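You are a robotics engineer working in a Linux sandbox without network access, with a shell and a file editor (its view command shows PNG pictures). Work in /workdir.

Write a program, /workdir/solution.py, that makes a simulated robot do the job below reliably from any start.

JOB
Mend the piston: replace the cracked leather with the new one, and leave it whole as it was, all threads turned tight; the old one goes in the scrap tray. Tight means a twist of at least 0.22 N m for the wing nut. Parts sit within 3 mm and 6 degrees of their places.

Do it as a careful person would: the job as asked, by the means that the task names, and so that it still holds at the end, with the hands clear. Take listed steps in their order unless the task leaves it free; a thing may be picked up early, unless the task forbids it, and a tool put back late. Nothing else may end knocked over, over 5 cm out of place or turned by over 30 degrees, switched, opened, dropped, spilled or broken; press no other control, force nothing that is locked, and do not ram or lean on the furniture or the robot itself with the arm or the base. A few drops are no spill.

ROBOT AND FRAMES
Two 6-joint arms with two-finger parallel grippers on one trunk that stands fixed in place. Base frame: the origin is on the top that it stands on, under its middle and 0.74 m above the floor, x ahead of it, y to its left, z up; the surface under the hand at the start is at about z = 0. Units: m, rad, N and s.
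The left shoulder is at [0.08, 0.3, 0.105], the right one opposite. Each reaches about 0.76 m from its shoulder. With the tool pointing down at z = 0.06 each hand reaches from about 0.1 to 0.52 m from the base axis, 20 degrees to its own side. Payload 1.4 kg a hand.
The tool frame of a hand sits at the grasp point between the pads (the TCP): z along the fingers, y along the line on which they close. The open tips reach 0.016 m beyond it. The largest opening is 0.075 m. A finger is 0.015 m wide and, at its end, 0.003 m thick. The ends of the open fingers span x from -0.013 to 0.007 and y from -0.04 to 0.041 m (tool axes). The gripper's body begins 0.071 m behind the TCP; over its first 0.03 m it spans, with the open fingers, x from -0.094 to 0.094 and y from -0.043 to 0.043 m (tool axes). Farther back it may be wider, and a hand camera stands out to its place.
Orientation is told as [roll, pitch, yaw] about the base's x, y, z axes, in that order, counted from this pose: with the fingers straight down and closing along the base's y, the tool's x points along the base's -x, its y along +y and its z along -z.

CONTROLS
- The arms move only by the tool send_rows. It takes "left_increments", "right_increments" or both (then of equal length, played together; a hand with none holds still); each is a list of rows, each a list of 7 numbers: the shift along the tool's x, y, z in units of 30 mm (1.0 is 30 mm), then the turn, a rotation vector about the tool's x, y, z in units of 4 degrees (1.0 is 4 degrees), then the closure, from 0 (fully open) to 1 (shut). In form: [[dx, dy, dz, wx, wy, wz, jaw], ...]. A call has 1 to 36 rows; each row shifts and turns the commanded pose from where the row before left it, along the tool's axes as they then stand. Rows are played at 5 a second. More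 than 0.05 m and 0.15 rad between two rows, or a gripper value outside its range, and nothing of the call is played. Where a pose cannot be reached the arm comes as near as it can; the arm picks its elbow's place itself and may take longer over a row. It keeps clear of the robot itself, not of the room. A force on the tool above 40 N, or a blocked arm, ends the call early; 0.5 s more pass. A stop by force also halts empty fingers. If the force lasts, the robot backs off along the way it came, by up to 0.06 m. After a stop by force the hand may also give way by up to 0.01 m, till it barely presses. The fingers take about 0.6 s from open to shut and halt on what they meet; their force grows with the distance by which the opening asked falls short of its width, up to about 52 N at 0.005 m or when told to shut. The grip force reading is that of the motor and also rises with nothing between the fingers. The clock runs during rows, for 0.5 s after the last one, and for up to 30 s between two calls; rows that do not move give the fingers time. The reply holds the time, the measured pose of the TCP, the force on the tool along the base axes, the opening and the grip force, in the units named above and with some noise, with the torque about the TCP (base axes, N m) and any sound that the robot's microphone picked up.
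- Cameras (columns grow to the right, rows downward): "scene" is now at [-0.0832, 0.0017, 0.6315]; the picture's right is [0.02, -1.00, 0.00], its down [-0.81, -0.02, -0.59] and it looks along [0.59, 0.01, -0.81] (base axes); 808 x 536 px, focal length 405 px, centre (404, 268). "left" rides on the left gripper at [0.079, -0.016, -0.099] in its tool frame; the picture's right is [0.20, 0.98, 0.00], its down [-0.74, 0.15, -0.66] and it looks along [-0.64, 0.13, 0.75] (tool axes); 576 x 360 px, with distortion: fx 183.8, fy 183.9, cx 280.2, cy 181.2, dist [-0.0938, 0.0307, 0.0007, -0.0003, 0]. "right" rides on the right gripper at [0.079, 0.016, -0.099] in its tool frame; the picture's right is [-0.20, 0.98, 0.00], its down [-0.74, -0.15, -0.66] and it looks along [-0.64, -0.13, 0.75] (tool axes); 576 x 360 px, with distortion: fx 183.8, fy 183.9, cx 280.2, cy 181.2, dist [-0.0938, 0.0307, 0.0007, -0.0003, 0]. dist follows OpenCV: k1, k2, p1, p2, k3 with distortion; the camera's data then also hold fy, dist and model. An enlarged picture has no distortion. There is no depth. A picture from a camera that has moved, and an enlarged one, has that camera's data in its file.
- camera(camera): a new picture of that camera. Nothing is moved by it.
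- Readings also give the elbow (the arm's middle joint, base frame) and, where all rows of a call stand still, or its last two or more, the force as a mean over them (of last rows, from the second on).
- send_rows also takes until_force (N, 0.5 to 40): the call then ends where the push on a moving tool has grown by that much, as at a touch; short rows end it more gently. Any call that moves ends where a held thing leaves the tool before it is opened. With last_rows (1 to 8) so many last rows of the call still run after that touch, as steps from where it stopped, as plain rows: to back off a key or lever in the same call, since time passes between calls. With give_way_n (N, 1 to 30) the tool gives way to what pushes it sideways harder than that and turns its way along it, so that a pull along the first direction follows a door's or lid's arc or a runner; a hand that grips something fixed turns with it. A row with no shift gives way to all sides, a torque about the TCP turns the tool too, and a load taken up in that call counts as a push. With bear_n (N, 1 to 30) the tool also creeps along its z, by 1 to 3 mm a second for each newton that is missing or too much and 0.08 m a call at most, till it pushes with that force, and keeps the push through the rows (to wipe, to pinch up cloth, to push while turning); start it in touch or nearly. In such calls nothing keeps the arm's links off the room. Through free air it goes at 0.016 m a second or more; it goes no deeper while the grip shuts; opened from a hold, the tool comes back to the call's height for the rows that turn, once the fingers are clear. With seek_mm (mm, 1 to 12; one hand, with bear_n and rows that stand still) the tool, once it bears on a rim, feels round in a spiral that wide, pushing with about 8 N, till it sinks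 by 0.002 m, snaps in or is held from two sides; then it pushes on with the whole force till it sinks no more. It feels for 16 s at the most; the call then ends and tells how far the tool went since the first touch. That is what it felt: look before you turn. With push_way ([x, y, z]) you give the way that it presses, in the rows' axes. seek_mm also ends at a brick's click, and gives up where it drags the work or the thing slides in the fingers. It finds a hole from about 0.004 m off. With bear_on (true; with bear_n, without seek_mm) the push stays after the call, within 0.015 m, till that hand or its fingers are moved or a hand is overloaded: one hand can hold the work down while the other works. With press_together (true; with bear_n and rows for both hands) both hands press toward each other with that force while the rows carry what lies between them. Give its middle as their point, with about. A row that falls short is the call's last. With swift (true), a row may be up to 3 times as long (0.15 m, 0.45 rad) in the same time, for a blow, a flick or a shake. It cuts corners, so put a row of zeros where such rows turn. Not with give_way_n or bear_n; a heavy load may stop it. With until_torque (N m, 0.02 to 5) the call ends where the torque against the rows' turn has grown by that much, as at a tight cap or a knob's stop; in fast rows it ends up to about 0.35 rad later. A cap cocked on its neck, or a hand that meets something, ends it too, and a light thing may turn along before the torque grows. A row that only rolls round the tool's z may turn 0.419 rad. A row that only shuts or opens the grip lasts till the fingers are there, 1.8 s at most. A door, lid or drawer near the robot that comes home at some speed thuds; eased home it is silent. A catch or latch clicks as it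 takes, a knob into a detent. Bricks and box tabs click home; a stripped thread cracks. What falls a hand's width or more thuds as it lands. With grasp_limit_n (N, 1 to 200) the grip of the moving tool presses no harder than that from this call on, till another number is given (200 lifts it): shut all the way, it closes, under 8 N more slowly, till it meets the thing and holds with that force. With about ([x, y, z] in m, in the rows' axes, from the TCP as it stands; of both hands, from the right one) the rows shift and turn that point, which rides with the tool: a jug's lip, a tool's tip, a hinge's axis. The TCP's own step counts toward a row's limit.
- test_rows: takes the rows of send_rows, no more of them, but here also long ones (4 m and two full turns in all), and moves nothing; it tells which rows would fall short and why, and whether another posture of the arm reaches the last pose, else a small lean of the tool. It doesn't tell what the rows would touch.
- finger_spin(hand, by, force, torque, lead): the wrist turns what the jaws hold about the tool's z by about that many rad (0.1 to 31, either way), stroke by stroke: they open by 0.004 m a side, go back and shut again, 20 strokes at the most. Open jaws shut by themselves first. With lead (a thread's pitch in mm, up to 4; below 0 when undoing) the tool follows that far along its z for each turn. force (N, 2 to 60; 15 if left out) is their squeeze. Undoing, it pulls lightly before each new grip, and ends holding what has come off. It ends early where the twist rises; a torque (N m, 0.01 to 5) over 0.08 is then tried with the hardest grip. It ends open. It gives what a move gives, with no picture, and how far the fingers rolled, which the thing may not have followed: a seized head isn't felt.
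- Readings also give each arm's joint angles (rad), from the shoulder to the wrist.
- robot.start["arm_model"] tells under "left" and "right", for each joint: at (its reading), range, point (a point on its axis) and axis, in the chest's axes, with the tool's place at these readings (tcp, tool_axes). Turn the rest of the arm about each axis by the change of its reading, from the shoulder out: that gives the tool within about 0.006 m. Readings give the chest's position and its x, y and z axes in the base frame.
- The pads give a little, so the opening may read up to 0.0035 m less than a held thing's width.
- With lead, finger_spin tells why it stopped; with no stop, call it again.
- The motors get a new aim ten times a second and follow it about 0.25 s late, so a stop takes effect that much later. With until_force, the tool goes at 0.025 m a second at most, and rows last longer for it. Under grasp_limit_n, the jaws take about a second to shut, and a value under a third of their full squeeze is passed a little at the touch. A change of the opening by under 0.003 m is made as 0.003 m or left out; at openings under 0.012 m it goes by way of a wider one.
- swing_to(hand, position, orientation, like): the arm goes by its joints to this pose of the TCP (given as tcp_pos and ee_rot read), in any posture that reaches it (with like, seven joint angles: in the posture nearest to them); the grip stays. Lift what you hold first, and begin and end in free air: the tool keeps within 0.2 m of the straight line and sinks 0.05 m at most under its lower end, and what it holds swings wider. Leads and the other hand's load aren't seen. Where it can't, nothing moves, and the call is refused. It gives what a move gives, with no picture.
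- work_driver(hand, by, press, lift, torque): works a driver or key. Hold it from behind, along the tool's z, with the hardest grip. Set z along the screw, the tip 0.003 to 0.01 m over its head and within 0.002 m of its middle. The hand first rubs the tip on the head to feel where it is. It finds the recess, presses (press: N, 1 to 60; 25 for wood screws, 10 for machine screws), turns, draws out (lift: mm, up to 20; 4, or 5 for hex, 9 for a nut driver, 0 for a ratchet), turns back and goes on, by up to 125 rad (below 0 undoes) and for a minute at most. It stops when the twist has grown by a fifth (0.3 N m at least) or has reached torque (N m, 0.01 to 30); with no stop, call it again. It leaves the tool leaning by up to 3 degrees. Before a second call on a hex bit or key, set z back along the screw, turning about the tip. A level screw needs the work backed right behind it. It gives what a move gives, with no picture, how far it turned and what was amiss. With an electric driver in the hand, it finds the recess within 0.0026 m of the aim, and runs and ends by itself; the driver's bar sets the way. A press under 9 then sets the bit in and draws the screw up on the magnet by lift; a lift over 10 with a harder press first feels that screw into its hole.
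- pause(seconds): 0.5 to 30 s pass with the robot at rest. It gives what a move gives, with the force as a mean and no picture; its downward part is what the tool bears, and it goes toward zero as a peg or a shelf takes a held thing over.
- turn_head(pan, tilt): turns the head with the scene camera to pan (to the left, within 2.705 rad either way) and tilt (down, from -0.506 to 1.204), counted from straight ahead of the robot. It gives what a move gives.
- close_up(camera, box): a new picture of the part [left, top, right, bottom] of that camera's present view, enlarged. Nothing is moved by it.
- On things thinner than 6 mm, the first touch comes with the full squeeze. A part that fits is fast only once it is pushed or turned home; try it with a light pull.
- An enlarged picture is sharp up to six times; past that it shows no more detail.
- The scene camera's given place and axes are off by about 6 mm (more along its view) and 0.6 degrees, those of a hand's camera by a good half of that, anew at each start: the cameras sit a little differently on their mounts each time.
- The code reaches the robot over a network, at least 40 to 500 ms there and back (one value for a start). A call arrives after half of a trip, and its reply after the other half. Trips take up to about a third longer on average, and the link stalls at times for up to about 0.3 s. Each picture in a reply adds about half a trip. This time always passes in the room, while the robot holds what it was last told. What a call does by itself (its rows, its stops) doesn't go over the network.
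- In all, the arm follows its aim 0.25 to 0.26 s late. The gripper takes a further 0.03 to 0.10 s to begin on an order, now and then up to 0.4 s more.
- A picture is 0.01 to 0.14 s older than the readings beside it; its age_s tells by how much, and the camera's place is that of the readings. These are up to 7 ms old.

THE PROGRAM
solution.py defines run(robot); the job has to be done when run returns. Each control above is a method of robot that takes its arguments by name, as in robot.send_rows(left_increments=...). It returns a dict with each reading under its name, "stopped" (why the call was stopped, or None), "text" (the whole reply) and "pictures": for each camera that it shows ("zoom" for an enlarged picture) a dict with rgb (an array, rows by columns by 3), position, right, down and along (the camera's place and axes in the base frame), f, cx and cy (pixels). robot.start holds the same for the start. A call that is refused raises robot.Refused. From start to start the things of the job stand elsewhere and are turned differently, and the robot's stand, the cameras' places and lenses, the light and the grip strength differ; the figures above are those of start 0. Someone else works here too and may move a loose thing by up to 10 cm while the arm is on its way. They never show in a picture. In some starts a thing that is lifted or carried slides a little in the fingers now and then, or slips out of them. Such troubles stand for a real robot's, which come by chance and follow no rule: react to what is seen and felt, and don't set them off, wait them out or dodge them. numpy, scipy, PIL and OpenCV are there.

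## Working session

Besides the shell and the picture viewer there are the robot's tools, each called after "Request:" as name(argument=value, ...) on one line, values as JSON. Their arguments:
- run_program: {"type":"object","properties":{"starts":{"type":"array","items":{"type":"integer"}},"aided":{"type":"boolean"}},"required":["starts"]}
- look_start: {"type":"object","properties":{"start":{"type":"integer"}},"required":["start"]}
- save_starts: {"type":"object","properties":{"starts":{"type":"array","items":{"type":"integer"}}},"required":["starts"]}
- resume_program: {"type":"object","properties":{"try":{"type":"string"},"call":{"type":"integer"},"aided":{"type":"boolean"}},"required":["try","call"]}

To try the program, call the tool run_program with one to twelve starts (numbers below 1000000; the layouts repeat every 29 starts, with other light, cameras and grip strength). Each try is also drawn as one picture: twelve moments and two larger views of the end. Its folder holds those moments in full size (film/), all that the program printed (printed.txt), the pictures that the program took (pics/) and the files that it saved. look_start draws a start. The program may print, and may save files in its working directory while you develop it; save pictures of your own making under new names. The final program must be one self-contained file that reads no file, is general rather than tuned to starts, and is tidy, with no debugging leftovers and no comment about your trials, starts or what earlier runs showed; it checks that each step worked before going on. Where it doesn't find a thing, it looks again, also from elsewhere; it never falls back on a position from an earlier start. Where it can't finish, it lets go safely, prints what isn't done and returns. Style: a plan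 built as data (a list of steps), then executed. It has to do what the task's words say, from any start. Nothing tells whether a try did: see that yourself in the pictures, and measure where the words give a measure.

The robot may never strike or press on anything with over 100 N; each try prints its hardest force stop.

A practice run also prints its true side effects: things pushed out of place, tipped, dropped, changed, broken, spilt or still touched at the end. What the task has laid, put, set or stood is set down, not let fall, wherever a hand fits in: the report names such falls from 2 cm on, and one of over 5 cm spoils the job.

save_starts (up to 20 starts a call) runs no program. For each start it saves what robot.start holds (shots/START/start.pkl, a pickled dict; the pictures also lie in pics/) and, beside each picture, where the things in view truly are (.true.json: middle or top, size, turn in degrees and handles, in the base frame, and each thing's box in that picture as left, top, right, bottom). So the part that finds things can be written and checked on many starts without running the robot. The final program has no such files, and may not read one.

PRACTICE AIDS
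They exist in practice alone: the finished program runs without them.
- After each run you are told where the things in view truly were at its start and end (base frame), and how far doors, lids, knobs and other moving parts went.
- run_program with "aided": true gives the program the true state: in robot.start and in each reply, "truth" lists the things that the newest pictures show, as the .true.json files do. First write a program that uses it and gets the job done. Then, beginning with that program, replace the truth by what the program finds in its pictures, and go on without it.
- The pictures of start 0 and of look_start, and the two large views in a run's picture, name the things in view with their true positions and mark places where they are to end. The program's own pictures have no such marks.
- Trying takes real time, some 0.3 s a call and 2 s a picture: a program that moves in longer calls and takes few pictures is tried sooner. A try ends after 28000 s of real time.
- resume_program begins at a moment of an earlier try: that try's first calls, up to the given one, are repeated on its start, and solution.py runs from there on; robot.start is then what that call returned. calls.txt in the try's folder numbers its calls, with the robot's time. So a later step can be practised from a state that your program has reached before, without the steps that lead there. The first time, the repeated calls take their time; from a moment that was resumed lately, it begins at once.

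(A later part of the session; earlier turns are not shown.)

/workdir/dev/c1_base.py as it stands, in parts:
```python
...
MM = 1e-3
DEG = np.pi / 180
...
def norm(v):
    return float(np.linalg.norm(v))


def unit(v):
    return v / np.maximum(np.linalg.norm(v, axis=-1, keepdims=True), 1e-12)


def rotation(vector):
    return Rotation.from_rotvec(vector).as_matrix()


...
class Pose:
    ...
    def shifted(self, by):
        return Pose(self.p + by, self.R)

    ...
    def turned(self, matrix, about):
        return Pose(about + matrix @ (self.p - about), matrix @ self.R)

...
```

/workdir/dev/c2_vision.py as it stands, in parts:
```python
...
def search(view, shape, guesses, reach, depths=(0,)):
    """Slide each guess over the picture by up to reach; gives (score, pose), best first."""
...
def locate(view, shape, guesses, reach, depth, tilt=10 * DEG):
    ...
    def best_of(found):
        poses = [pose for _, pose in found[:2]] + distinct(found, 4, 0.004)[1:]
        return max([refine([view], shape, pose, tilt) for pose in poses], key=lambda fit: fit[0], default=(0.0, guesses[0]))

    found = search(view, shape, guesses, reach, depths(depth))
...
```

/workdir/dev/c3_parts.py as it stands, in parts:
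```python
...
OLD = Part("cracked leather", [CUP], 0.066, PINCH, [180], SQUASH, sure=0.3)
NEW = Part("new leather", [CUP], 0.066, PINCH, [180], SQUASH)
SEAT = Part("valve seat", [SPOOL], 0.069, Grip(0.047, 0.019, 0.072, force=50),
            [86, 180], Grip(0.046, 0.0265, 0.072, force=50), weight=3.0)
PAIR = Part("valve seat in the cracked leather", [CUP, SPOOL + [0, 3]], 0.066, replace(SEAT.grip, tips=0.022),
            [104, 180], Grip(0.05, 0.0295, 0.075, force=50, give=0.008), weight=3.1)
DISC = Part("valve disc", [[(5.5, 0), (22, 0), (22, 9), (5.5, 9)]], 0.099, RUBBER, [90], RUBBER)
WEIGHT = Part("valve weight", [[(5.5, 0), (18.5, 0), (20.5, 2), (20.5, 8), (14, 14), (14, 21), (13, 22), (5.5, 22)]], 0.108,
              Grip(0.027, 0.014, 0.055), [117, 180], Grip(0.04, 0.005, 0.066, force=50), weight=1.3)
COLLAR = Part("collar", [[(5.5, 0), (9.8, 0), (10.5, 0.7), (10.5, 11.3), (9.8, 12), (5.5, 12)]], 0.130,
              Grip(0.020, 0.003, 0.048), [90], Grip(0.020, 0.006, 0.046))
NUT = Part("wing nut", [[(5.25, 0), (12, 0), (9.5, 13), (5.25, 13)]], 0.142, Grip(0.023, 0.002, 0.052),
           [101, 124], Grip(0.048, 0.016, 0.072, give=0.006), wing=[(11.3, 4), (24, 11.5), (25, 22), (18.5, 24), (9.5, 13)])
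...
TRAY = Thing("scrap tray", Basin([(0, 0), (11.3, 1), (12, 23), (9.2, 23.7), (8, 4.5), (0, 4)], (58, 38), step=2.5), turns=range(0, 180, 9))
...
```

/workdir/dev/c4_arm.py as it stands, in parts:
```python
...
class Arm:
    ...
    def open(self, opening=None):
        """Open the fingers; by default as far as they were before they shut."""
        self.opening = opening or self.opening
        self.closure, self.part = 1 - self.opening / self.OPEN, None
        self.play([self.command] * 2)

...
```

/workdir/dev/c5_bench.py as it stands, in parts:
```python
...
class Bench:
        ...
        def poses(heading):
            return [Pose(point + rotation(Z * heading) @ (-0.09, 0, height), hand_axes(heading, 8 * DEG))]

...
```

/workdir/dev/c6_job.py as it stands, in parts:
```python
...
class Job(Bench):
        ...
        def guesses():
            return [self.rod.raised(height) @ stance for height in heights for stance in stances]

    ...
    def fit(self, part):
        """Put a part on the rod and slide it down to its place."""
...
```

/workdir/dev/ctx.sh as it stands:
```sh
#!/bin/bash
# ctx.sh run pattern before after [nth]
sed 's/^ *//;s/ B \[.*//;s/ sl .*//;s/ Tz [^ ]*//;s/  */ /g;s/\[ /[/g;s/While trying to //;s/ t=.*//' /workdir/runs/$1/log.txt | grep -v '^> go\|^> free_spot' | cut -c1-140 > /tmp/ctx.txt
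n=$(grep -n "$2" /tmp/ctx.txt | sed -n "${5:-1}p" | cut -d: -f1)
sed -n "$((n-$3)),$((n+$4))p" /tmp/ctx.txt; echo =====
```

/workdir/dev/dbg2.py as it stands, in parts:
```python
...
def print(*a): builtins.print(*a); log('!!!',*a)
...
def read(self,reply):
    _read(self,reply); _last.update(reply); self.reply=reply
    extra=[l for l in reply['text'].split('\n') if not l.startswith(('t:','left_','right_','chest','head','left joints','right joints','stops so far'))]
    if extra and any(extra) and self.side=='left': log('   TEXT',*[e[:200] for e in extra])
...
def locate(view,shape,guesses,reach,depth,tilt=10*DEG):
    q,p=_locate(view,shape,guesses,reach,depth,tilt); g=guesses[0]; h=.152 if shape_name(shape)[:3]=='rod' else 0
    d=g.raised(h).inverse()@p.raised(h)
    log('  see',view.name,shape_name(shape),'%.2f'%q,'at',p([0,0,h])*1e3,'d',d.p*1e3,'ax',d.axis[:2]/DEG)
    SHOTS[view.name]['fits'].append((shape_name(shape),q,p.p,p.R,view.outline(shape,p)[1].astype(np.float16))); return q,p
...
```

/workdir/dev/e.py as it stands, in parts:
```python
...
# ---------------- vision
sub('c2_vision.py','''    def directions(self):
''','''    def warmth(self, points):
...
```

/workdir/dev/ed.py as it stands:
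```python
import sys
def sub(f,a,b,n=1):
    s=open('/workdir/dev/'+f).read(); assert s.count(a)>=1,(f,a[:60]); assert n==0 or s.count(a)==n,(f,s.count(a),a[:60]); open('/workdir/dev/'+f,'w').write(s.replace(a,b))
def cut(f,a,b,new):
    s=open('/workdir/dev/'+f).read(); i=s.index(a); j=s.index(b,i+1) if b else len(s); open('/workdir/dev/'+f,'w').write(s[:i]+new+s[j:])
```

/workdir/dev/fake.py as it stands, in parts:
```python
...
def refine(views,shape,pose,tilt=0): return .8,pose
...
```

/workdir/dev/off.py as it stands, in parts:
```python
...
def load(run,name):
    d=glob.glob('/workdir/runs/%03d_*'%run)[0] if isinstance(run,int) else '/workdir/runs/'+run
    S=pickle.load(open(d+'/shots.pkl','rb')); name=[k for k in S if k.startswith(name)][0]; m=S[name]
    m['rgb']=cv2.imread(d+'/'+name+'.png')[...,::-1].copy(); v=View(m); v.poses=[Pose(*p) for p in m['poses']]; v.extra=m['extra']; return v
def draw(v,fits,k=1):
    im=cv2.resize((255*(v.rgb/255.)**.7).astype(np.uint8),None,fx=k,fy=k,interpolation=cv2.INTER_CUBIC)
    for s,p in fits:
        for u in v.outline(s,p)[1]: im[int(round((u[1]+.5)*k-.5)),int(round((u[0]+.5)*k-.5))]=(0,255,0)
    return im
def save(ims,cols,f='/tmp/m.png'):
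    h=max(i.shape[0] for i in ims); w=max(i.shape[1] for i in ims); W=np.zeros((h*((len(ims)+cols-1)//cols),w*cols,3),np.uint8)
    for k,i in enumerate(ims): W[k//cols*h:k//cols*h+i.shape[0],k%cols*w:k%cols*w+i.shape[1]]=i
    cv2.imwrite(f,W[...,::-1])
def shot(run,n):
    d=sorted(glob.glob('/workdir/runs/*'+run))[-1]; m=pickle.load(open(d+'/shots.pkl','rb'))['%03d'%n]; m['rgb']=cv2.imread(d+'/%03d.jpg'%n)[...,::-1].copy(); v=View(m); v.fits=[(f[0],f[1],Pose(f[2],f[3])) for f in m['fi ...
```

View /tmp/m.png

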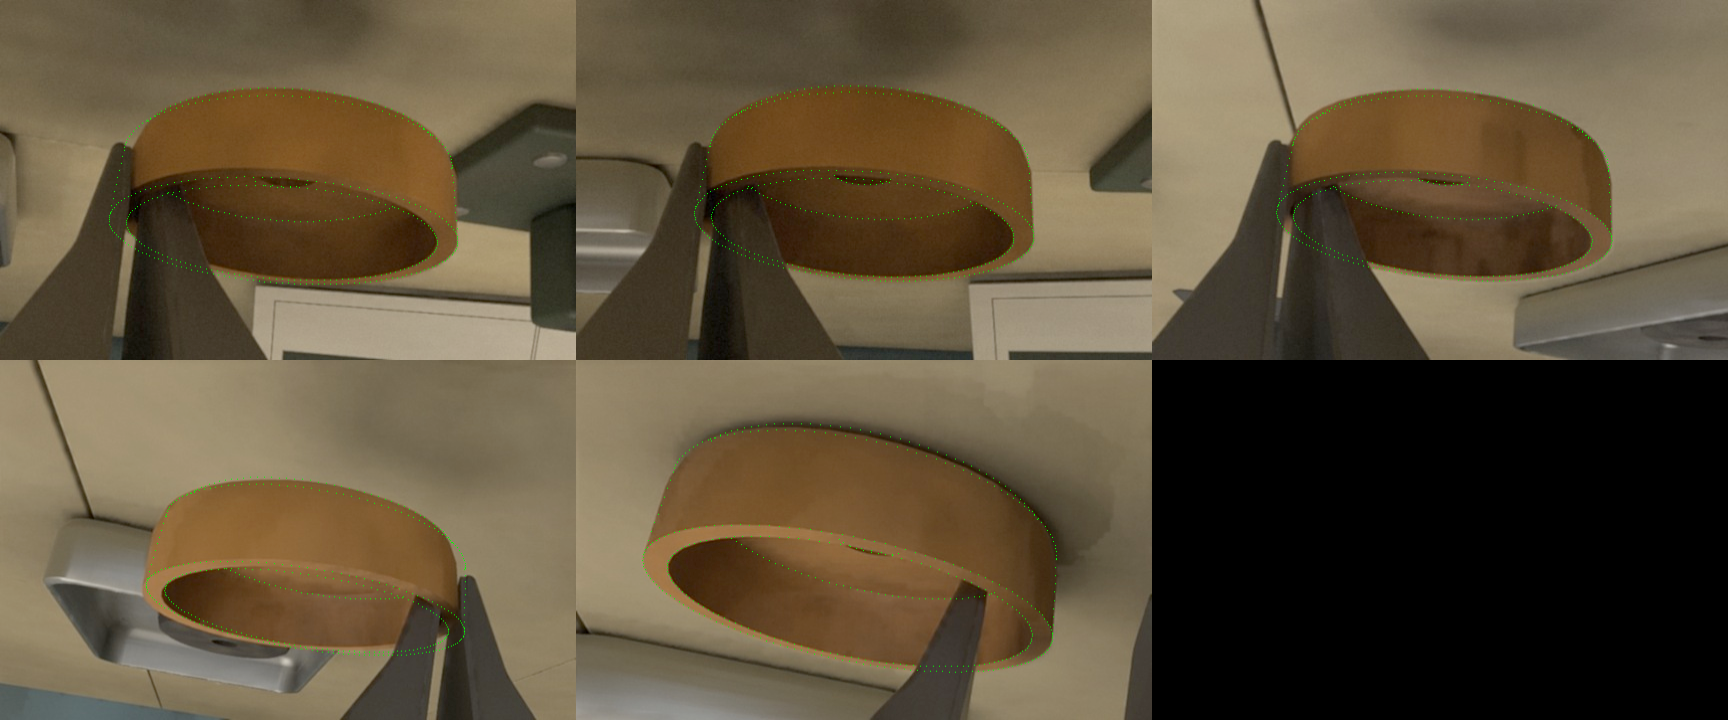

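```bash
cd /workdir/dev && for s in 126 127 129 131 132 135 136 138 140 141 143 144; do echo "$s: "; sed -n '/> fit new leather/,/> fit valve seat/p' ../runs/045_start$s/log.txt | grep -B1 -A2 'shut gap' | grep -v '^--' | sed 's/^ *//;s/ B \[.*//;s/ sl .*//;s/ Tz [^ ]*//;s/  */ /g;s/\[ /[/g' | awk '{printf "%s | ",$0} NR%4==0{print ""}' | sed 's/mv l [0-9]* P[^]]*] err[^]]*][^F]*F[^]]*]//' | cut -c1-230; done
```

```text
126: 
see 075 new 0.61 at [183. -85.7 12.9] d [0.3 1. 0.4] ax [0. 0.] | shut gap 3.5 32.9 |  gap 3.5 | see 076 new 0.64 at [178. -87.4 45. ] d [2. -4.5 -0.1] ax [-0.1 -0.8] | 
127: 
see 076 new 0.63 at [316.3 21.2 0.7] d [1.6 1.2 0.5] ax [0.1 0.2] | shut gap 3.8 50.2 |  gap 3.8 | see 077 new 0.55 at [319.9 23.2 34.8] d [0.1 1.2 -0.4] ax [-0.2 0.9] | 
129: 
see 076 new 0.60 at [187.3 123.4 5.4] d [-0.2 1.2 0.1] ax [0.1 -0.2] | shut gap 3.7 32.7 |  gap 3.7 | see 077 new 0.60 at [184.7 127.8 38.7] d [-2.1 1.8 -0.5] ax [-0.8 0.7] | 
131: 
see 074 new 0.61 at [227.4 21.9 5.3] d [-0.7 0.4 0.1] ax [0.1 0. ] | shut gap 4.0 51.1 |  gap 4.0 | see 075 new 0.42 at [223.5 19.4 43.3] d [-4.6 -1.9 3. ] ax [-1.4 -0.7] | 
see 080 new 0.60 at [238.7 19.2 5. ] d [0.1 0.8 -0.1] ax [-0. -0.] | shut gap 3.6 51.1 |  gap 3.6 | see 081 new 0.51 at [235.9 18.1 42.3] d [-3.9 -0.8 1.4] ax [-1.3 -0.9] | 
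132: 
see 076 new 0.66 at [172.5 100.3 -0.2] d [0.2 -1. -0.1] ax [-0. 0.1] | shut gap 3.9 50.9 |  gap 3.9 | see 077 new 0.44 at [170.9 101.8 34.6] d [-0.9 -2. 0.8] ax [-0.4 -2.1] | 
see 083 new 0.61 at [339.5 19. 2.8] d [-0.3 -1.8 0.4] ax [-0. 0.1] | shut gap 3.7 51.3 |  gap 3.7 | see 084 new 0.55 at [338.4 16.7 35.8] d [0.2 -1.5 0.6] ax [-1.5 -0.3] | 
135: 
see 073 new 0.59 at [212. 13.5 10.5] d [-0.6 -0.3 -0. ] ax [0. 0.] | shut gap 4.0 35.5 |  gap 4.0 | see 074 new 0.58 at [212.2 12.7 45.1] d [-1.2 2.4 -0.2] ax [-0.1 0.3] | 
136: 
see 084 new 0.58 at [404.9 119.1 -4.8] d [-0.1 -0.5 0. ] ax [0. 0.] | shut gap 3.8 39.5 |  gap 3.8 | see 085 new 0.60 at [402.4 121. 27. ] d [-1.4 -0.7 0.4] ax [-0.9 0.3] | 
138: 
see 084 new 0.64 at [224.9 -8.1 8.5] d [-1.2 -1.2 0.1] ax [-0.1 0. ] | shut gap 3.8 50.7 |  gap 3.8 | see 085 new 0.58 at [226.1 -10.8 42.9] d [-1.1 -1.1 0.1] ax [-0.1 -0.7] | 
140: 
see 088 new 0.67 at [389.8 80.8 -2.3] d [-0.1 -0.1 -0.2] ax [-0. 0.] | shut gap 3.9 33.9 |  gap 3.9 | see 089 new 0.30 at [397.3 83.3 33.6] d [-1.9 4.9 3. ] ax [1.7 1.7] | 
see 096 new 0.65 at [399.9 60. -1.8] d [0.3 -0.2 -0.1] ax [0. 0.1] | shut gap 3.6 33.8 |  gap 3.6 | see 097 new 0.64 at [405.8 59.4 30.5] d [0.2 4.5 -0.6] ax [-0. -0.5] | 
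141: 
see 079 new 0.60 at [233.2 8.9 4.3] d [-2.3 -1. -0.1] ax [0. 0.1] | shut gap 3.6 32.4 |  gap 3.6 | see 080 new 0.60 at [235. 12.2 39.7] d [1.6 2.6 -0.3] ax [0. 0.4] | 
143: 
see 080 new 0.61 at [213.7 -1.6 8.7] d [-1.3 0.2 -0.1] ax [0.1 0.1] | shut gap 4.0 52.5 |  gap 4.0 | see 081 new 0.57 at [212.6 -0.8 42.2] d [-1.5 1.4 0.4] ax [-0.7 -0.5] | 
144: 
see 075 new 0.67 at [152.1 83.2 3.7] d [-0.9 -0.5 -0.2] ax [0.1 -0.1] | shut gap 3.7 52.6 |  gap 3.7 | see 076 new 0.64 at [155.8 82.3 40.1] d [-1.2 2. 0.1] ax [-1. 0.3] | 
```

```bash
cd /workdir/dev && cat > /tmp/v.py <<'E'
exec(open('/workdir/dev/off.py').read())
ims=[]
rng=np.random.default_rng(0)
for r,n in (('045_start131',75),('045_start131',76),('045_start132',77),('045_start140',89),('045_start140',90),('045_start127',77)):
    v=shot(r,n); p0=v.fits[0][2]; res=[]
    sight=unit(p0.p-v.camera.p)
    for d in np.arange(-6,13,1.5):
        g=p0.shifted(sight*d*MM)
        f=search(v,NEW.shape,[g],0.006)
        q,p=refine([v],NEW.shape,f[0][1]); res.append((q,p,d,f[0][0]))
    print(r,n,v.fits[0][1],' '.join('%.0f:%.2f/%.2f(%.1f)'%(d,s,q,(p.p-p0.p)@sight*1e3) for q,p,d,s in res))
    q,p,_,_=max(res,key=lambda e:e[0])
    im=draw(v,[(NEW.shape,p)]); ims.append(cv2.resize(im,(576,360)))
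save(ims,3)
E
python3 /tmp/v.py
```

```text
045_start131 75 0.4227636340805279 -6:0.35/0.33(-4.2) -4:0.38/0.36(-2.7) -3:0.39/0.37(-2.3) -2:0.40/0.44(0.1) 0:0.42/0.43(-0.0) 2:0.42/0.40(2.3) 3:0.42/0.43(4.0) 4:0.42/0.44(4.5) 6:0.40/0.46(5.3) 8:0.37/0.36(7.3) 9:0.34/0.24(9.5) 10:0.34/0.26(11.1) 12:0.33/0.25(12.1)
045_start131 76 0.45494339542494994 -6:0.42/0.49(-3.5) -4:0.45/0.53(-1.4) -3:0.48/0.57(-0.1) -2:0.52/0.57(-0.1) 0:0.53/0.57(-0.1) 2:0.51/0.57(-0.1) 3:0.47/0.57(0.0) 4:0.43/0.49(3.1) 6:0.40/0.42(5.2) 8:0.37/0.32(7.1) 9:0.34/0.34(7.5) 10:0.32/0.25(8.7) 12:0.32/0.29(13.1)
045_start132 77 0.43794864850475435 -6:0.46/0.54(-3.3) -4:0.50/0.56(-1.7) -3:0.55/0.56(-1.7) -2:0.57/0.56(-1.7) 0:0.56/0.56(-1.7) 2:0.52/0.57(-1.6) 3:0.48/0.55(0.3) 4:0.46/0.50(2.8) 6:0.44/0.46(4.0) 8:0.41/0.39(6.2) 9:0.39/0.39(7.5) 10:0.37/0.33(9.5) 12:0.36/0.29(13.6)
045_start140 89 0.30491622761056386 -6:0.37/0.31(-7.6) -4:0.38/0.37(-1.4) -3:0.42/0.45(-0.3) -2:0.45/0.47(-0.1) 0:0.45/0.48(-0.1) 2:0.43/0.48(0.1) 3:0.42/0.44(1.3) 4:0.39/0.36(1.4) 6:0.37/0.29(4.6) 8:0.37/0.26(7.3) 9:0.37/0.27(7.9) 10:0.36/0.28(8.1) 12:0.36/0.22(11.7)
045_start140 90 0.4534150163990509 -6:0.46/0.57(-2.2) -4:0.48/0.64(-0.3) -3:0.52/0.63(-0.1) -2:0.56/0.63(-0.1) 0:0.57/0.63(-0.1) 2:0.54/0.63(-0.1) 3:0.50/0.50(3.2) 4:0.47/0.52(3.6) 6:0.46/0.51(4.1) 8:0.44/0.47(5.5) 9:0.41/0.41(6.2) 10:0.40/0.37(11.3) 12:0.37/0.35(11.2)
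045_start127 77 0.5530124697279423 -6:0.34/0.46(-3.7) -4:0.38/0.51(-1.5) -3:0.43/0.55(-0.1) -2:0.48/0.55(-0.0) 0:0.53/0.55(-0.0) 2:0.53/0.55(0.0) 3:0.49/0.54(0.2) 4:0.48/0.47(4.1) 6:0.45/0.45(4.7) 8:0.41/0.46(5.0) 9:0.39/0.39(6.9) 10:0.37/0.35(10.7) 12:0.35/0.29(11.5)
```

View /tmp/m.png

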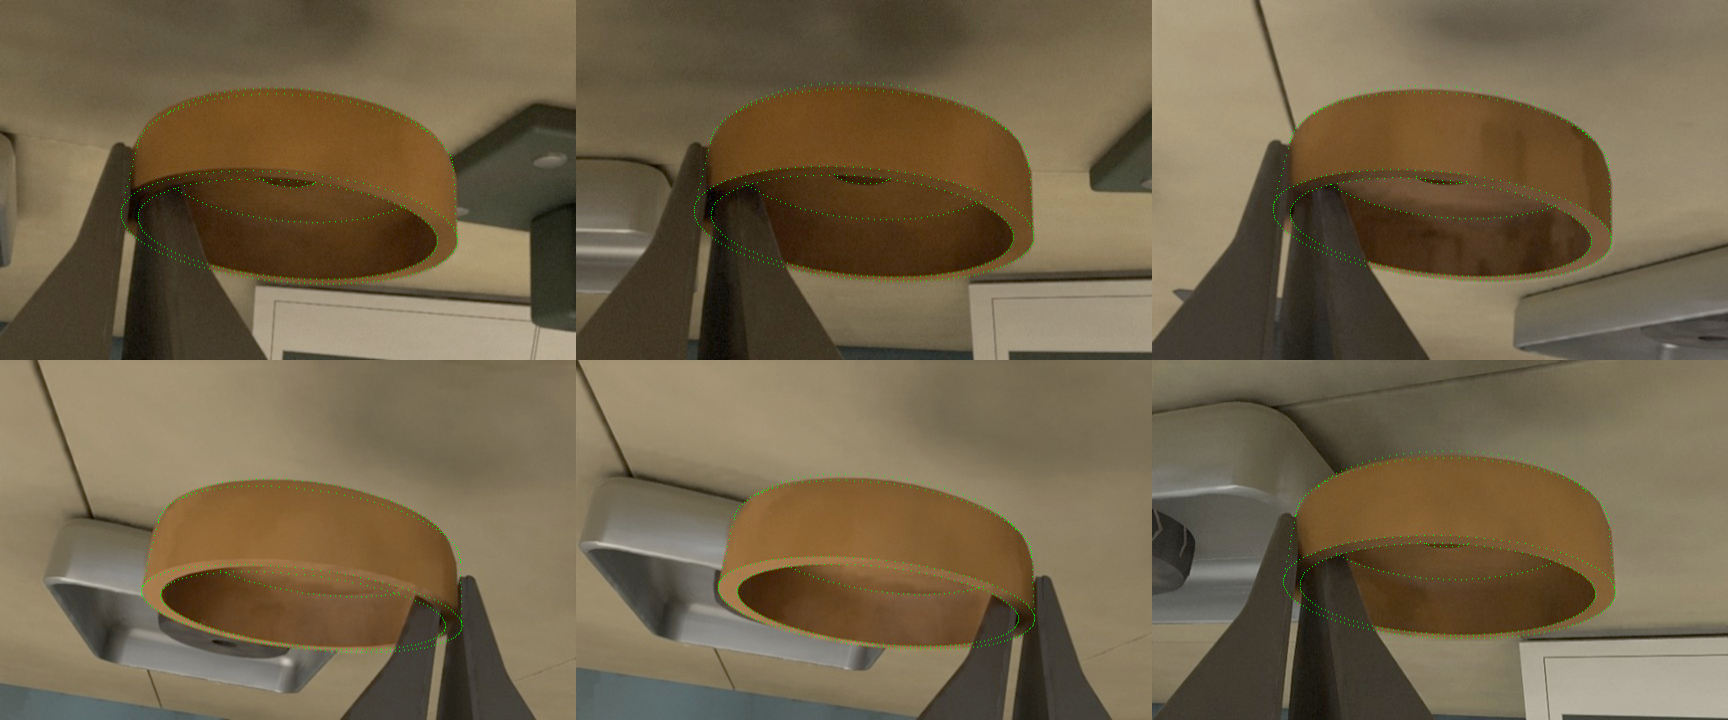

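```bash
cd /workdir/dev && cat > /tmp/v.py <<'E'
exec(open('/workdir/dev/off.py').read())
import time
rng=np.random.default_rng(0)
_ref=refine
def variant(name):
    global refine
    if name=='base': refine=_ref
    if name=='long': refine=lambda v,s,p,t=10*DEG: _ref(v,s,p,t,(6,5,4,3,3,2,1.5,1.2))
    if name=='long2': refine=lambda v,s,p,t=10*DEG: _ref(v,s,p,t,(8,6,5,4,3,2,1.5,1.2))
    if name=='long3': refine=lambda v,s,p,t=10*DEG: _ref(v,s,p,t,(5,5,5,3,3,2,1.5,1.2))
for r,n in (('045_start131',75),('045_start131',76),('045_start132',77),('045_start140',89),('045_start140',90),('045_start127',77)):
    v=shot(r,n); variant('base'); p0=v.fits[0][2]
    for _ in range(2): p0=locate(v,NEW.shape,[p0],0.004,0.004)[1]
    gs=[p0.turned(rotation(np.r_[rng.normal(0,2.0,2),0]*DEG),p0.p).shifted(rng.uniform(-4,4,3)*MM) for _ in range(10)]
    for name in ('base','long','long2','long3'):
        variant(name); t=time.time()
        res=[locate(v,NEW.shape,[g],0.008,0.008) for g in gs]
        print(r,n,name,' '.join('%.2f'%q for q,p in res),'| err %.1f max %.1f'%(np.mean([norm(p.p-p0.p) for q,p in res])*1e3,max([norm(p.p-p0.p) for q,p in res])*1e3),'t %.2f'%((time.time()-t)/10))
E
python3 /tmp/v.py
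```

```text
045_start131 75 base 0.53 0.54 0.54 0.53 0.53 0.54 0.47 0.53 0.34 0.44 | err 0.9 max 3.9 t 0.23
045_start131 75 long 0.54 0.54 0.54 0.53 0.53 0.53 0.54 0.54 0.53 0.53 | err 0.2 max 0.6 t 0.28
045_start131 75 long2 0.53 0.54 0.54 0.53 0.54 0.55 0.54 0.54 0.53 0.54 | err 0.1 max 0.6 t 0.34
045_start131 75 long3 0.54 0.53 0.54 0.53 0.54 0.53 0.54 0.54 0.53 0.53 | err 0.2 max 0.6 t 0.27
045_start131 76 base 0.46 0.57 0.58 0.46 0.56 0.41 0.41 0.57 0.40 0.57 | err 1.0 max 3.9 t 0.19
045_start131 76 long 0.57 0.56 0.57 0.56 0.57 0.56 0.56 0.57 0.38 0.57 | err 0.5 max 4.5 t 0.26
045_start131 76 long2 0.57 0.57 0.57 0.56 0.57 0.56 0.56 0.58 0.54 0.57 | err 0.1 max 0.6 t 0.29
045_start131 76 long3 0.57 0.56 0.57 0.57 0.57 0.57 0.56 0.58 0.40 0.57 | err 0.3 max 3.1 t 0.30
045_start132 77 base 0.44 0.56 0.39 0.56 0.44 0.54 0.57 0.44 0.33 0.56 | err 1.5 max 5.9 t 0.19
045_start132 77 long 0.58 0.57 0.56 0.56 0.56 0.56 0.56 0.56 0.55 0.57 | err 0.4 max 1.5 t 0.26
045_start132 77 long2 0.57 0.56 0.57 0.56 0.57 0.57 0.57 0.57 0.58 0.56 | err 0.3 max 0.3 t 0.32
045_start132 77 long3 0.56 0.56 0.56 0.56 0.56 0.56 0.56 0.56 0.54 0.56 | err 0.4 max 1.5 t 0.27
045_start140 89 base 0.64 0.64 0.64 0.64 0.35 0.46 0.34 0.52 0.63 0.47 | err 3.0 max 5.7 t 0.20
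045_start140 89 long 0.64 0.64 0.64 0.64 0.63 0.64 0.48 0.64 0.64 0.64 | err 3.6 max 3.9 t 0.44
045_start140 89 long2 0.64 0.64 0.64 0.64 0.64 0.64 0.49 0.64 0.64 0.64 | err 3.6 max 3.9 t 0.38
045_start140 89 long3 0.64 0.64 0.64 0.64 0.64 0.64 0.49 0.64 0.64 0.64 | err 3.6 max 3.9 t 0.35
045_start140 90 base 0.63 0.62 0.63 0.33 0.64 0.62 0.48 0.63 0.63 0.63 | err 0.7 max 5.9 t 0.22
045_start140 90 long 0.63 0.63 0.63 0.63 0.63 0.63 0.64 0.63 0.63 0.63 | err 0.0 max 0.0 t 0.34
045_start140 90 long2 0.63 0.63 0.63 0.63 0.63 0.63 0.64 0.63 0.63 0.64 | err 0.0 max 0.0 t 0.35
045_start140 90 long3 0.63 0.63 0.63 0.63 0.63 0.63 0.64 0.63 0.63 0.64 | err 0.0 max 0.0 t 0.33
045_start127 77 base 0.56 0.55 0.48 0.55 0.55 0.28 0.55 0.55 0.51 0.54 | err 1.3 max 6.4 t 0.23
045_start127 77 long 0.55 0.55 0.55 0.55 0.56 0.32 0.55 0.56 0.55 0.55 | err 0.7 max 6.3 t 0.35
045_start127 77 long2 0.56 0.56 0.56 0.56 0.55 0.44 0.55 0.55 0.56 0.55 | err 0.6 max 5.1 t 0.36
045_start127 77 long3 0.55 0.55 0.55 0.55 0.55 0.31 0.56 0.55 0.56 0.54 | err 0.7 max 6.4 t 0.29
```

```bash
cd /workdir/dev && cat > t_ref.py <<'E'
exec(open('/workdir/dev/off.py').read())
import time,collections
rng=np.random.default_rng(0)
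_ref=refine
V={'base':(5,3,2,1.5,1.2),'long':(6,5,4,3,3,2,1.5,1.2),'long2':(8,6,5,4,3,2,1.5,1.2)}
T={'new':NEW,'seat':SEAT,'pair':PAIR,'disc':DISC,'weight':WEIGHT,'collar':COLLAR,'nut':NUT,'tray':TRAY,'old':OLD}
st=collections.defaultdict(lambda:collections.defaultdict(list))
for r in sys.argv[1:]:
    S=pickle.load(open('/workdir/runs/'+r+'/shots.pkl','rb'))
    for k in S:
        if not S[k]['fits'] or rng.random()>0.45: continue
        v=shot(r,int(k)); name,q0,p0=v.fits[0]
        if name not in T or q0<0.4: continue
        sh=T[name].shape
        g=p0.turned(rotation(np.r_[rng.normal(0,2.0,2),0]*DEG),p0.p).shifted(rng.uniform(-4,4,3)*MM)
        for vn,reaches in V.items():
            refine=lambda v,s,p,t=10*DEG: _ref(v,s,p,t,reaches)
            q,p=locate(v,sh,[g],0.008,0.008); st[name][vn].append((q-q0,norm(p.p-p0.p)*1e3))
for name in st:
    for vn in V:
        a=np.array(st[name][vn]); print(name,vn,len(a),'dq mean %.3f min %.2f n<-.05 %d | err med %.2f max %.1f n>1.5 %d'%(a[:,0].mean(),a[:,0].min(),(a[:,0]<-.05).sum(),np.median(a[:,1]),a[:,1].max(),(a[:,1]>1.5).sum()))
E
time python3 t_ref.py 045_start126 045_start131 045_start136 045_start143
```

```text
new base 35 dq mean -0.017 min -0.27 n<-.05 4 | err med 0.11 max 13.9 n>1.5 7
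new long 35 dq mean -0.003 min -0.14 n<-.05 1 | err med 0.10 max 19.0 n>1.5 4
new long2 35 dq mean -0.002 min -0.02 n<-.05 0 | err med 0.10 max 18.9 n>1.5 3
nut base 38 dq mean -0.009 min -0.05 n<-.05 1 | err med 0.08 max 2.1 n>1.5 1
nut long 38 dq mean -0.007 min -0.06 n<-.05 1 | err med 0.08 max 1.3 n>1.5 0
nut long2 38 dq mean -0.005 min -0.09 n<-.05 2 | err med 0.11 max 4.5 n>1.5 2
collar base 26 dq mean -0.008 min -0.05 n<-.05 0 | err med 0.02 max 0.2 n>1.5 0
collar long 26 dq mean -0.010 min -0.06 n<-.05 1 | err med 0.02 max 0.5 n>1.5 0
collar long2 26 dq mean -0.021 min -0.22 n<-.05 3 | err med 0.03 max 3.5 n>1.5 2
weight base 34 dq mean -0.006 min -0.05 n<-.05 0 | err med 0.02 max 0.1 n>1.5 0
weight long 34 dq mean -0.005 min -0.04 n<-.05 0 | err med 0.02 max 0.1 n>1.5 0
weight long2 34 dq mean -0.006 min -0.04 n<-.05 0 | err med 0.03 max 0.1 n>1.5 0
disc base 23 dq mean -0.009 min -0.13 n<-.05 2 | err med 0.07 max 2.1 n>1.5 1
disc long 23 dq mean -0.024 min -0.16 n<-.05 4 | err med 0.07 max 2.4 n>1.5 2
disc long2 23 dq mean -0.023 min -0.15 n<-.05 4 | err med 0.08 max 2.4 n>1.5 2
pair base 8 dq mean 0.009 min -0.02 n<-.05 0 | err med 0.11 max 0.3 n>1.5 0
pair long 8 dq mean 0.012 min -0.02 n<-.05 0 | err med 0.21 max 0.4 n>1.5 0
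pair long2 8 dq mean 0.012 min -0.02 n<-.05 0 | err med 0.19 max 0.3 n>1.5 0
tray base 13 dq mean -0.011 min -0.17 n<-.05 2 | err med 1.11 max 9.6 n>1.5 5
tray long 13 dq mean 0.024 min -0.05 n<-.05 1 | err med 0.61 max 15.3 n>1.5 3
tray long2 13 dq mean 0.023 min -0.05 n<-.05 0 | err med 0.58 max 15.3 n>1.5 4
seat base 23 dq mean -0.011 min -0.05 n<-.05 0 | err med 0.03 max 0.1 n>1.5 0
seat long 23 dq mean -0.012 min -0.05 n<-.05 0 | err med 0.03 max 0.1 n>1.5 0
seat long2 23 dq mean -0.012 min -0.04 n<-.05 0 | err med 0.03 max 0.1 n>1.5 0
old base 3 dq mean -0.008 min -0.04 n<-.05 0 | err med 3.96 max 5.0 n>1.5 2
old long 3 dq mean -0.009 min -0.03 n<-.05 0 | err med 4.05 max 4.9 n>1.5 2
old long2 3 dq mean -0.006 min -0.03 n<-.05 0 | err med 4.01 max 5.1 n>1.5 2
real	2m13.014s
user	2m12.590s
sys	0m0.947s
```

```bash
cd /workdir/dev && mkdir -p bak/g && cp c[1-9]_*.py dbg2.py fake.py bak/g/ && python3 - <<'E'
from ed import *
sub('c2_vision.py','''        return max([refine([view], shape, pose, tilt) for pose in poses], key=lambda fit: fit[0], default=(0.0, guesses[0]))
''','''        fits = [refine([view], shape, pose, tilt) for pose in poses]
        fits += [refine([view], shape, pose, tilt, (8, 6, 5, 4, 3, 2, 1.5, 1.2)) for pose in poses[:1]]
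        return max(fits, key=lambda fit: fit[0], default=(0.0, guesses[0]))
''')
E
sed -e "s/^V=.*/V={'base':0}/" -e "/refine=lambda/d" t_ref.py > /tmp/t2.py; python3 /tmp/t2.py 045_start126 045_start131 045_start136 045_start143; sed -i "s/for name in ('base','long','long2','long3')/for name in ('base',)/" /tmp/v.py; python3 /tmp/v.py
```

```text
new base 35 dq mean -0.004 min -0.11 n<-.05 2 | err med 0.11 max 18.5 n>1.5 5
nut base 38 dq mean -0.007 min -0.05 n<-.05 1 | err med 0.08 max 2.1 n>1.5 1
collar base 26 dq mean -0.007 min -0.05 n<-.05 0 | err med 0.03 max 0.2 n>1.5 0
weight base 34 dq mean -0.005 min -0.05 n<-.05 0 | err med 0.02 max 0.1 n>1.5 0
disc base 23 dq mean -0.003 min -0.12 n<-.05 1 | err med 0.07 max 2.1 n>1.5 1
pair base 8 dq mean 0.015 min -0.02 n<-.05 0 | err med 0.13 max 0.3 n>1.5 0
tray base 13 dq mean 0.018 min -0.14 n<-.05 1 | err med 0.84 max 15.3 n>1.5 3
seat base 23 dq mean -0.011 min -0.05 n<-.05 0 | err med 0.03 max 0.1 n>1.5 0
old base 3 dq mean -0.008 min -0.04 n<-.05 0 | err med 3.96 max 5.0 n>1.5 2
045_start131 75 base 0.54 0.53 0.54 0.53 0.54 0.54 0.53 0.53 0.41 0.55 | err 0.4 max 3.7 t 0.28
045_start131 76 base 0.57 0.57 0.57 0.56 0.57 0.57 0.42 0.57 0.40 0.57 | err 0.7 max 3.9 t 0.26
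045_start132 77 base 0.56 0.56 0.51 0.57 0.44 0.56 0.57 0.56 0.59 0.56 | err 0.5 max 3.0 t 0.21
045_start140 89 base 0.64 0.64 0.64 0.64 0.44 0.64 0.49 0.64 0.64 0.64 | err 0.7 max 4.6 t 0.22
045_start140 90 base 0.63 0.63 0.63 0.62 0.64 0.62 0.64 0.63 0.63 0.63 | err 0.1 max 0.2 t 0.28
045_start127 77 base 0.56 0.55 0.55 0.56 0.56 0.40 0.55 0.56 0.55 0.55 | err 0.5 max 5.0 t 0.20
```

```bash
cd /workdir/dev && for s in 131 136 138 140 141 143; do echo "== $s"; grep '!!!' ../runs/045_start$s/log.txt | cut -c1-130; done; ./ctx.sh 045_start140 'fell short' 10 6;  ./ctx.sh 045_start131 'fell short' 10 6
```

```text
== 131
 !!! While trying to fit the new leather: the new leather is not seen in the hand.
 !!! While trying to turn the wing nut tight: the arm fell short.
 !!! The piston is mended.
== 136
 !!! While trying to set the valve disc aside: stopped in row 2 (left hand): the held thing left the tool; the commanded pose is n
 !!! The piston is mended.
== 138
 !!! While trying to set the valve disc aside: stopped in row 2 (left hand): the held thing left the tool; the commanded pose is n
 !!! While trying to set the valve disc aside: the fingers did not close on the part.
 !!! The piston is mended.
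== 140
 !!! While trying to unscrew the wing nut and set it aside: the arm fell short.
 !!! While trying to unscrew the wing nut and set it aside: the arm fell short.
 !!! While trying to fit the new leather: the new leather is not seen in the hand.
 !!! While trying to start the wing nut on its thread: the wing nut slipped from the fingers.
 !!! While trying to start the wing nut on its thread: stopped in row 2 (left hand): the held thing left the tool; the commanded p
 !!! While trying to start the wing nut on its thread: the wing nut is out of reach.
 !!! While trying to start the wing nut on its thread: the wing nut is out of reach.
 !!! While trying to start the wing nut on its thread: the wing nut is out of reach.
 !!! While trying to start the wing nut on its thread: the wing nut is out of reach.
 !!! Not done: start the wing nut on its thread; turn the wing nut tight; take the hands clear.
== 141
 !!! While trying to set the valve disc aside: the fingers did not close on the part.
 !!! The piston is mended.
== 143
 !!! While trying to unscrew the wing nut and set it aside: the wing nut slipped from the fingers.
 !!! While trying to start the wing nut on its thread: the wing nut slipped from the fingers.
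 !!! While trying to start the wing nut on its thread: stopped in row 6 (left hand): the held thing left the tool; the commanded p
 !!! While trying to start the wing nut on its thread: stopped in row 2 (left hand): the force on the tool passed its limit at 40 
 !!! The piston is mended.
mv l 1 P[298 157 166] err [1.7 -1.2 0.4] 0.4 F [-1.9 1. -0.6] gap 74.8
shut gap 23.0 38.0
< grasp_nut (-1.235,0.1488)
mv l 25 P[290 153 163] err [-0.1 2.2 -0.1] 0.8 F [1.7 0.6 2.9] gap 23.0
> comes_free
mv l 4 P[290 155 175] err [-0.3 1.1 -11.6] 2.4 F [2. -3.1 -8.5] gap 23.0
see 032 rod7 0.71 at [289.8 154. 154.3] d [-8.3 -4. -2.3] ax [0.5 0.4]
see 032 nut 0.78 at [289.6 155. 150.3] d [0.7 0.5 -3. ] ax [0.6 -0.7]
< comes_free None
TEXT left hand out of reach, approached as far as the arm can: row 1 (row 1: the arm can't take that pose from this posture; short by 0.0 m 
!!! unscrew the wing nut and set it aside: the arm fell short.
> recover
TEXT left hand out of reach, approached as far as the arm can: row 1 (row 1: joint 4 at its end (1 is at the shoulder); short by 0.011 m and
> set_aside wing nut
> lift_off wing nut
> unscrew
> surround_nut 0.142 [-1221.7 1919.9]
=====
mv l 1 P[285 154 157] err [3.5 2.2 0.2] 2.2 F [3.2 -1.1 1.2] gap 22.6
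mv l 1 P[285 154 157] err [3.4 1.9 0.2] 2.4 F [-0.2 1.6 -3.9] gap 22.6
mv l 1 P[285 155 157] err [3.7 1.8 0.2] 1.8 F [3.2 -0.5 1.6] gap 22.8
mv l 1 P[285 155 157] err [3.6 2.1 0.2] 2.1 F [0.4 -1.1 -0.7] gap 22.8
mv l 1 P[285 155 157] err [3.8 2. 0.3] 2.4 F [3.5 -1.4 1.7] gap 22.8
mv l 1 P[285 155 157] err [4.2 1.9 0.3] 2.3 F [3.5 -0.7 2.2] gap 22.8
mv l 1 P[285 155 157] err [4.2 1.8 0.4] 2.3 F [3.6 -0.7 2.5] gap 22.8
mv l 1 P[285 155 157] err [4.4 1.7 0.4] 2.7 F [4.7 -1.5 2.1] gap 22.8
mv l 1 P[285 155 157] err [4.3 1.8 0.5] 3.0 F [4.5 -1.6 1.7] gap 22.8
TEXT left hand out of reach, approached as far as the arm can: row 1 (row 1: the arm can't take that pose from this posture; short by 0.0 m 
!!! turn the wing nut tight: the arm fell short.
> recover
mv l 5 P[290 157 193] err [-8.5 -2.1 -0.2] 0.3 F [0.1 -0.6 -2. ] gap 74.9
> tighten
> start_nut
> surround_nut 0.151 [1221.7 -1919.9]
mv l 15 P[290 152 215] err [0.2 -4. -1.6] 0.3 F [0. -0.6 -0.7] gap 74.9
=====
```

```bash
cd /workdir/dev && grep -h 'out of reach, appr' ../runs/045_start1{31,40}/log.txt | cut -c1-260; grep -n 'out of reach' ../runs/045_start140/calls.txt | cut -c1-600 | head -3; grep -B3 -A1 'out of reach, appr' ../runs/045_start131/log.txt | cut -c1-260; grep -B8 'out of reach, appr' ../runs/045_start140/log.txt | cut -c1-220 | tail -22
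```

```text
     TEXT left hand out of reach, approached as far as the arm can: row 1 (row 1: the arm can't take that pose from this posture; short by 0.0 m and 0.052 rad)
       TEXT left hand out of reach, approached as far as the arm can: row 1 (row 1: the arm can't take that pose from this posture; short by 0.0 m and 0.07 rad)
     TEXT left hand out of reach, approached as far as the arm can: row 1 (row 1: joint 4 at its end (1 is at the shoulder); short by 0.011 m and 0.017 rad)
       TEXT left hand out of reach, approached as far as the arm can: row 1 (row 1: joint 4 at its end (1 is at the shoulder); short by 0.0 m and 0.07 rad)
     TEXT left hand out of reach, approached as far as the arm can: row 1 (row 1: joint 4 at its end (1 is at the shoulder); short by 0.015 m and 0.017 rad)
    mv l 1 P[285 155 157] err [4.2 1.8 0.4] 2.3 F [ 3.6 -0.7  2.5] Tz 0.37 gap 22.8 sl 0.08
    mv l 1 P[285 155 157] err [4.4 1.7 0.4] 2.7 F [ 4.7 -1.5  2.1] Tz 0.35 gap 22.8 sl 0.08
    mv l 1 P[285 155 157] err [4.3 1.8 0.5] 3.0 F [ 4.5 -1.6  1.7] Tz 0.46 gap 22.8 sl 0.08
     TEXT left hand out of reach, approached as far as the arm can: row 1 (row 1: the arm can't take that pose from this posture; short by 0.0 m and 0.052 rad)
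 !!! While trying to turn the wing nut tight: the arm fell short.
    > comes_free t=250/513
       mv l 4 P[290 155 175] err [ -0.3   1.1 -11.6] 2.4 F [ 2.  -3.1 -8.5] Tz -0.01 gap 23.0 sl 0.04
       see 032 rod7 0.71 at [289.8 154.  154.3] d [-8.3 -4.  -2.3] ax [0.5 0.4]
       see 032 nut 0.78 at [289.6 155.  150.3] d [ 0.7  0.5 -3. ] ax [ 0.6 -0.7]
    < comes_free None
       TEXT left hand out of reach, approached as far as the arm can: row 1 (row 1: the arm can't take that pose from this posture; short by 0.0 m and 0.07 rad)
 !!! While trying to unscrew the wing nut and set it aside: the arm fell short.
 > recover t=254/524
     TEXT left hand out of reach, approached as far as the arm can: row 1 (row 1: joint 4 at its end (1 is at the shoulder); short by 0.011 m and 0.017 rad)
--
       shut gap 23.0 38.1
    < grasp_nut (-1.235,0.1494)
      mv l 24 P[290 154 163] err [0.5 1.8 0.2] 0.8 F [ 3.2 -1.   1.7] Tz -0.09 gap 23.0 sl 0.03
    > comes_free t=294/575
       mv l 4 P[290 155 175] err [ -0.2   1.3 -11.7] 2.6 F [ 3.1 -1.  -9.2] Tz -0.02 gap 23.0 sl 0.04
       see 038 rod7 0.71 at [290.4 154.5 153.6] d [-8.4 -4.1 -3.4] ax [0.6 0.6]
       see 038 nut 0.81 at [290.3 154.9 151.1] d [ 0.3  0.1 -1.5] ax [ 1.1 -0.2]
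    < comes_free None
       TEXT left hand out of reach, approached as far as the arm can: row 1 (row 1: joint 4 at its end (1 is at the shoulder); short by 0.0 m and 0.07 rad)
 !!! While trying to unscrew the wing nut and set it aside: the arm fell short.
 > recover t=299/585
     TEXT left hand out of reach, approached as far as the arm can: row 1 (row 1: joint 4 at its end (1 is at the shoulder); short by 0.015 m and 0.017 rad)
```

```bash
cd /workdir/dev && ./ctx.sh 045_start141 'did not close' 12 14; ./ctx.sh 045_start138 'did not close' 22 3
```

```text
mv l 1 P[376 278 28] err [0.2 -0.2 0.3] 0.1 F [-0.1 0.9 -1.5] gap 27.0
mv l 5 P[377 278 76] err [2.2 -0.5 0. ] 0.4 F [0.8 -0.3 -1.2] gap 54.7
see 051 weight 0.83 at [381.2 279.5 1.1] d [-0.5 1.2 0.3] ax [1. -1.]
> set_aside valve disc
> lift_off valve disc
mv l 15 P[291 154 195] err [0.3 -2.5 -0.1] 0.8 F [1.2 -0.1 1.3] gap 68.0
see 052 rod4 0.85 at [292.8 153.5 153.3] d [-0.5 0.1 -0.5] ax [-0.1 -0. ]
mv l 8 P[290 156 124] err [-0.6 0.7 0.6] 0.5 F [1. -1.1 1.5] gap 68.0
see 053 rod4 0.84 at [293.9 153. 153.4] d [1.1 -0.4 0.2] ax [0.2 -0.1]
mv l 1 P[291 155 118] err [-0.1 -0.3 -0.3] 0.4 F [0.9 -0.2 0.6] gap 68.0
see 054 rod4 0.86 at [292.9 151.6 153.4] d [-0.9 -1.5 -0. ] ax [-0.2 0.1]
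shut gap 46.8 11.9
!!! set the valve disc aside: the fingers did not close on the part.
> recover
mv l 10 P[291 152 193] err [1.2 -0.3 -0.1] 0.2 F [-0.5 1.5 -1.3] gap 67.7
> set_aside valve disc
> lift_off valve disc
mv l 3 P[291 152 194] err [1.5 -0.8 -1. ] 0.3 F [1.5 -0.7 1.6] gap 67.7
see 055 rod4 0.81 at [293. 153.1 153.4] d [0.1 1.5 0. ] ax [-0.3 -0.4]
mv l 7 P[290 155 124] err [0.2 0.2 0.6] 0.5 F [2.7 -1. 0.7] gap 67.7
see 056 rod4 0.80 at [293.8 153.1 153.4] d [0.8 0. 0. ] ax [0. -0.1]
mv l 1 P[291 156 118] err [-0.8 0.2 -2.2] 0.1 F [-1.1 -1.2 1.8] gap 67.7
see 057 rod4 0.78 at [293.6 152.4 153.3] d [-0.2 -0.7 -0.1] ax [0.1 0. ]
mv l 1 P[291 155 118] err [0.4 -0.4 0.3] 0.5 F [-2.5 1. -0.5] gap 67.7
see 058 rod4 0.78 at [292.9 151.6 153.6] d [-0.8 -0.8 0.3] ax [-0.2 -0. ]
shut gap 42.1 6.3
mv l 17 P[291 154 196] err [2. -0.6 -0.4] 0.3 F [-1.6 1.4 -2.3] gap 42.1
=====
mv l 19 P[290 151 196] err [-2.7 1.4 -2.6] 0.3 F [1.5 -0.3 2.7] gap 67.9
see 052 rod4 0.84 at [292.8 151.2 154.2] d [0. 1.2 -0.7] ax [-0.2 -0.3]
mv l 7 P[290 154 125] err [1.2 0.1 -0.3] 0.3 F [1.2 -0.3 1.2] gap 67.9
see 053 rod4 0.83 at [293.5 149.8 154.7] d [0.7 -1.4 0.5] ax [0.1 0. ]
mv l 1 P[291 152 119] err [0.2 -0.6 0.9] 0.3 F [0.8 0. 1.4] gap 67.9
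see 054 rod4 0.84 at [292.4 148. 154.6] d [-1.1 -1.8 -0.1] ax [-0. 0.1]
mv l 1 P[290 151 119] err [1.1 0.4 -1.7] 0.4 F [0.2 0.5 0.2] gap 67.9
see 055 rod4 0.83 at [292.5 147.8 154.6] d [0.1 -0.2 0.1] ax [0.1 -0. ]
TEXT stopped in row 2 (left hand): the held thing left the tool; the commanded pose is now the measured one
shut gap 42.0 11.4
!!! set the valve disc aside: stopped in row 2 (left hand): the held thing left the tool; the commanded pose is now the measured one.
> recover
mv l 10 P[292 150 193] err [2. -1.4 6.2] 0.8 F [-0.4 0.7 -1.5] gap 67.9
> set_aside valve disc
> lift_off valve disc
mv l 3 P[290 148 195] err [0.6 -2. 4.9] 0.3 F [0.4 -0.2 1.4] gap 67.9
see 056 rod4 0.75 at [291.7 151.3 155. ] d [-0.8 3.5 0.3] ax [-0.3 -0.1]
mv l 8 P[289 154 125] err [-2.6 1.9 0.4] 0.6 F [0.5 -1.4 1.7] gap 67.9
see 057 rod4 0.80 at [292.5 149.7 154.7] d [0.9 -1.7 -0.2] ax [-0. 0.1]
mv l 1 P[290 152 119] err [0.1 -0.3 0.6] 0.4 F [0.1 -0.2 0.7] gap 67.9
see 058 rod4 0.78 at [292.4 149.1 154.7] d [-0.1 -0.6 -0. ] ax [-0. -0.1]
shut gap 46.9 10.4
!!! set the valve disc aside: the fingers did not close on the part.
> recover
mv l 10 P[290 150 193] err [2.6 -2.2 2.4] 0.9 F [-0.9 0.7 -1.7] gap 67.9
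> set_aside valve disc
=====
```

```bash
cd /workdir/dev && grep -n -A1 -B1 ' 25[0-9]\.' ../runs/045_start140/calls.txt | cut -c1-250 | head -20; grep -A12 'While trying to unscrew' ../runs/045_start140/log.txt | cut -c1-200 | head -14;  grep -A8 'While trying to turn' ../runs/045_start131/log.txt | cut -c1-200 | head -14; grep -c 'out of reach, appr' ../runs/*/log.txt | grep -v ':0'
```

```text
89-89 249.6 s send_rows
90:90 251.3 s send_rows
91:91 251.4 s close_up
92:92 254.3 s send_rows
93:93 255.2 s send_rows
94:94 256.3 s send_rows
95:95 257.1 s swing_to
96-96 262.0 s send_rows
 !!! While trying to unscrew the wing nut and set it aside: the arm fell short.
 > recover t=254/524
     TEXT left hand out of reach, approached as far as the arm can: row 1 (row 1: joint 4 at its end (1 is at the shoulder); short by 0.011 m and 0.017 rad)
 > set_aside wing nut t=255/524
  > lift_off wing nut t=255/524
   > unscrew t=255/524
    > surround_nut 0.142 [-1221.7  1919.9] t=255/524
     > go left P[290 154 215] t=256/525
        mv l 20 P[290 154 215] err [-1.4  3.8 -1.5] 0.4 F [-0.3 -0.1 -1.3] Tz 0.03 gap 75.0 sl 0.02 B [-2  0  4  0  1 -3] [ 4  9 12  5  3  5]
       see 033 rod7 0.71 at [292.7 161.4 152.9] d [ 3.   7.1 -1.2] ax [-0.6 -0.3]
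       mv l 12 P[293 161 155] err [0.  0.4 0.7] 0.4 F [-0.6  0.2 -1.4] Tz 0.00 gap 75.0 sl 0.06 B [-3  0  6 -2 -2 -1] [ 4  9 11  4  2  6]
       mv l 1 P[293 161 155] err [-0.5  1.7 -1.9] 0.4 F [-0.1 -0.8  0.7] Tz -0.04 gap 75.0 sl 0.04 B [-1  1  0  0 -3 -2] [ 3  9 10  3  3  5]
       see 034 rod7 0.74 at [294.4 158.9 157.4] d [ 1.5 -2.4  4.6] ax [0.3 0.1]
--
 !!! While trying to turn the wing nut tight: the arm fell short.
 > recover t=1270/2062
    mv l 5 P[290 157 193] err [-8.5 -2.1 -0.2] 0.3 F [ 0.1 -0.6 -2. ] Tz -0.03 gap 74.9 sl 0.05
 > tighten t=1272/2063
  > start_nut t=1272/2063
  > surround_nut 0.151 [ 1221.7 -1919.9] t=1272/2063
   > go left P[290 152 215] t=1273/2064
      mv l 15 P[290 152 215] err [ 0.2 -4.  -1.6] 0.3 F [ 0.  -0.6 -0.7] Tz -0.01 gap 74.9 sl 0.03 B [ 4  1  1 -6  2 12] [ 5  9 12  4  3  5]
     see 176 rod7 0.77 at [287.5 150.7 154.9] d [-4.9 -0.8  0.6] ax [0.5 1.6]
../runs/012_start0/log.txt:7
../runs/024_start36/log.txt:5
../runs/027_start32/log.txt:12
../runs/027_start35/log.txt:12
../runs/027_start47/log.txt:12
../runs/045_start131/log.txt:1
../runs/045_start140/log.txt:4
```

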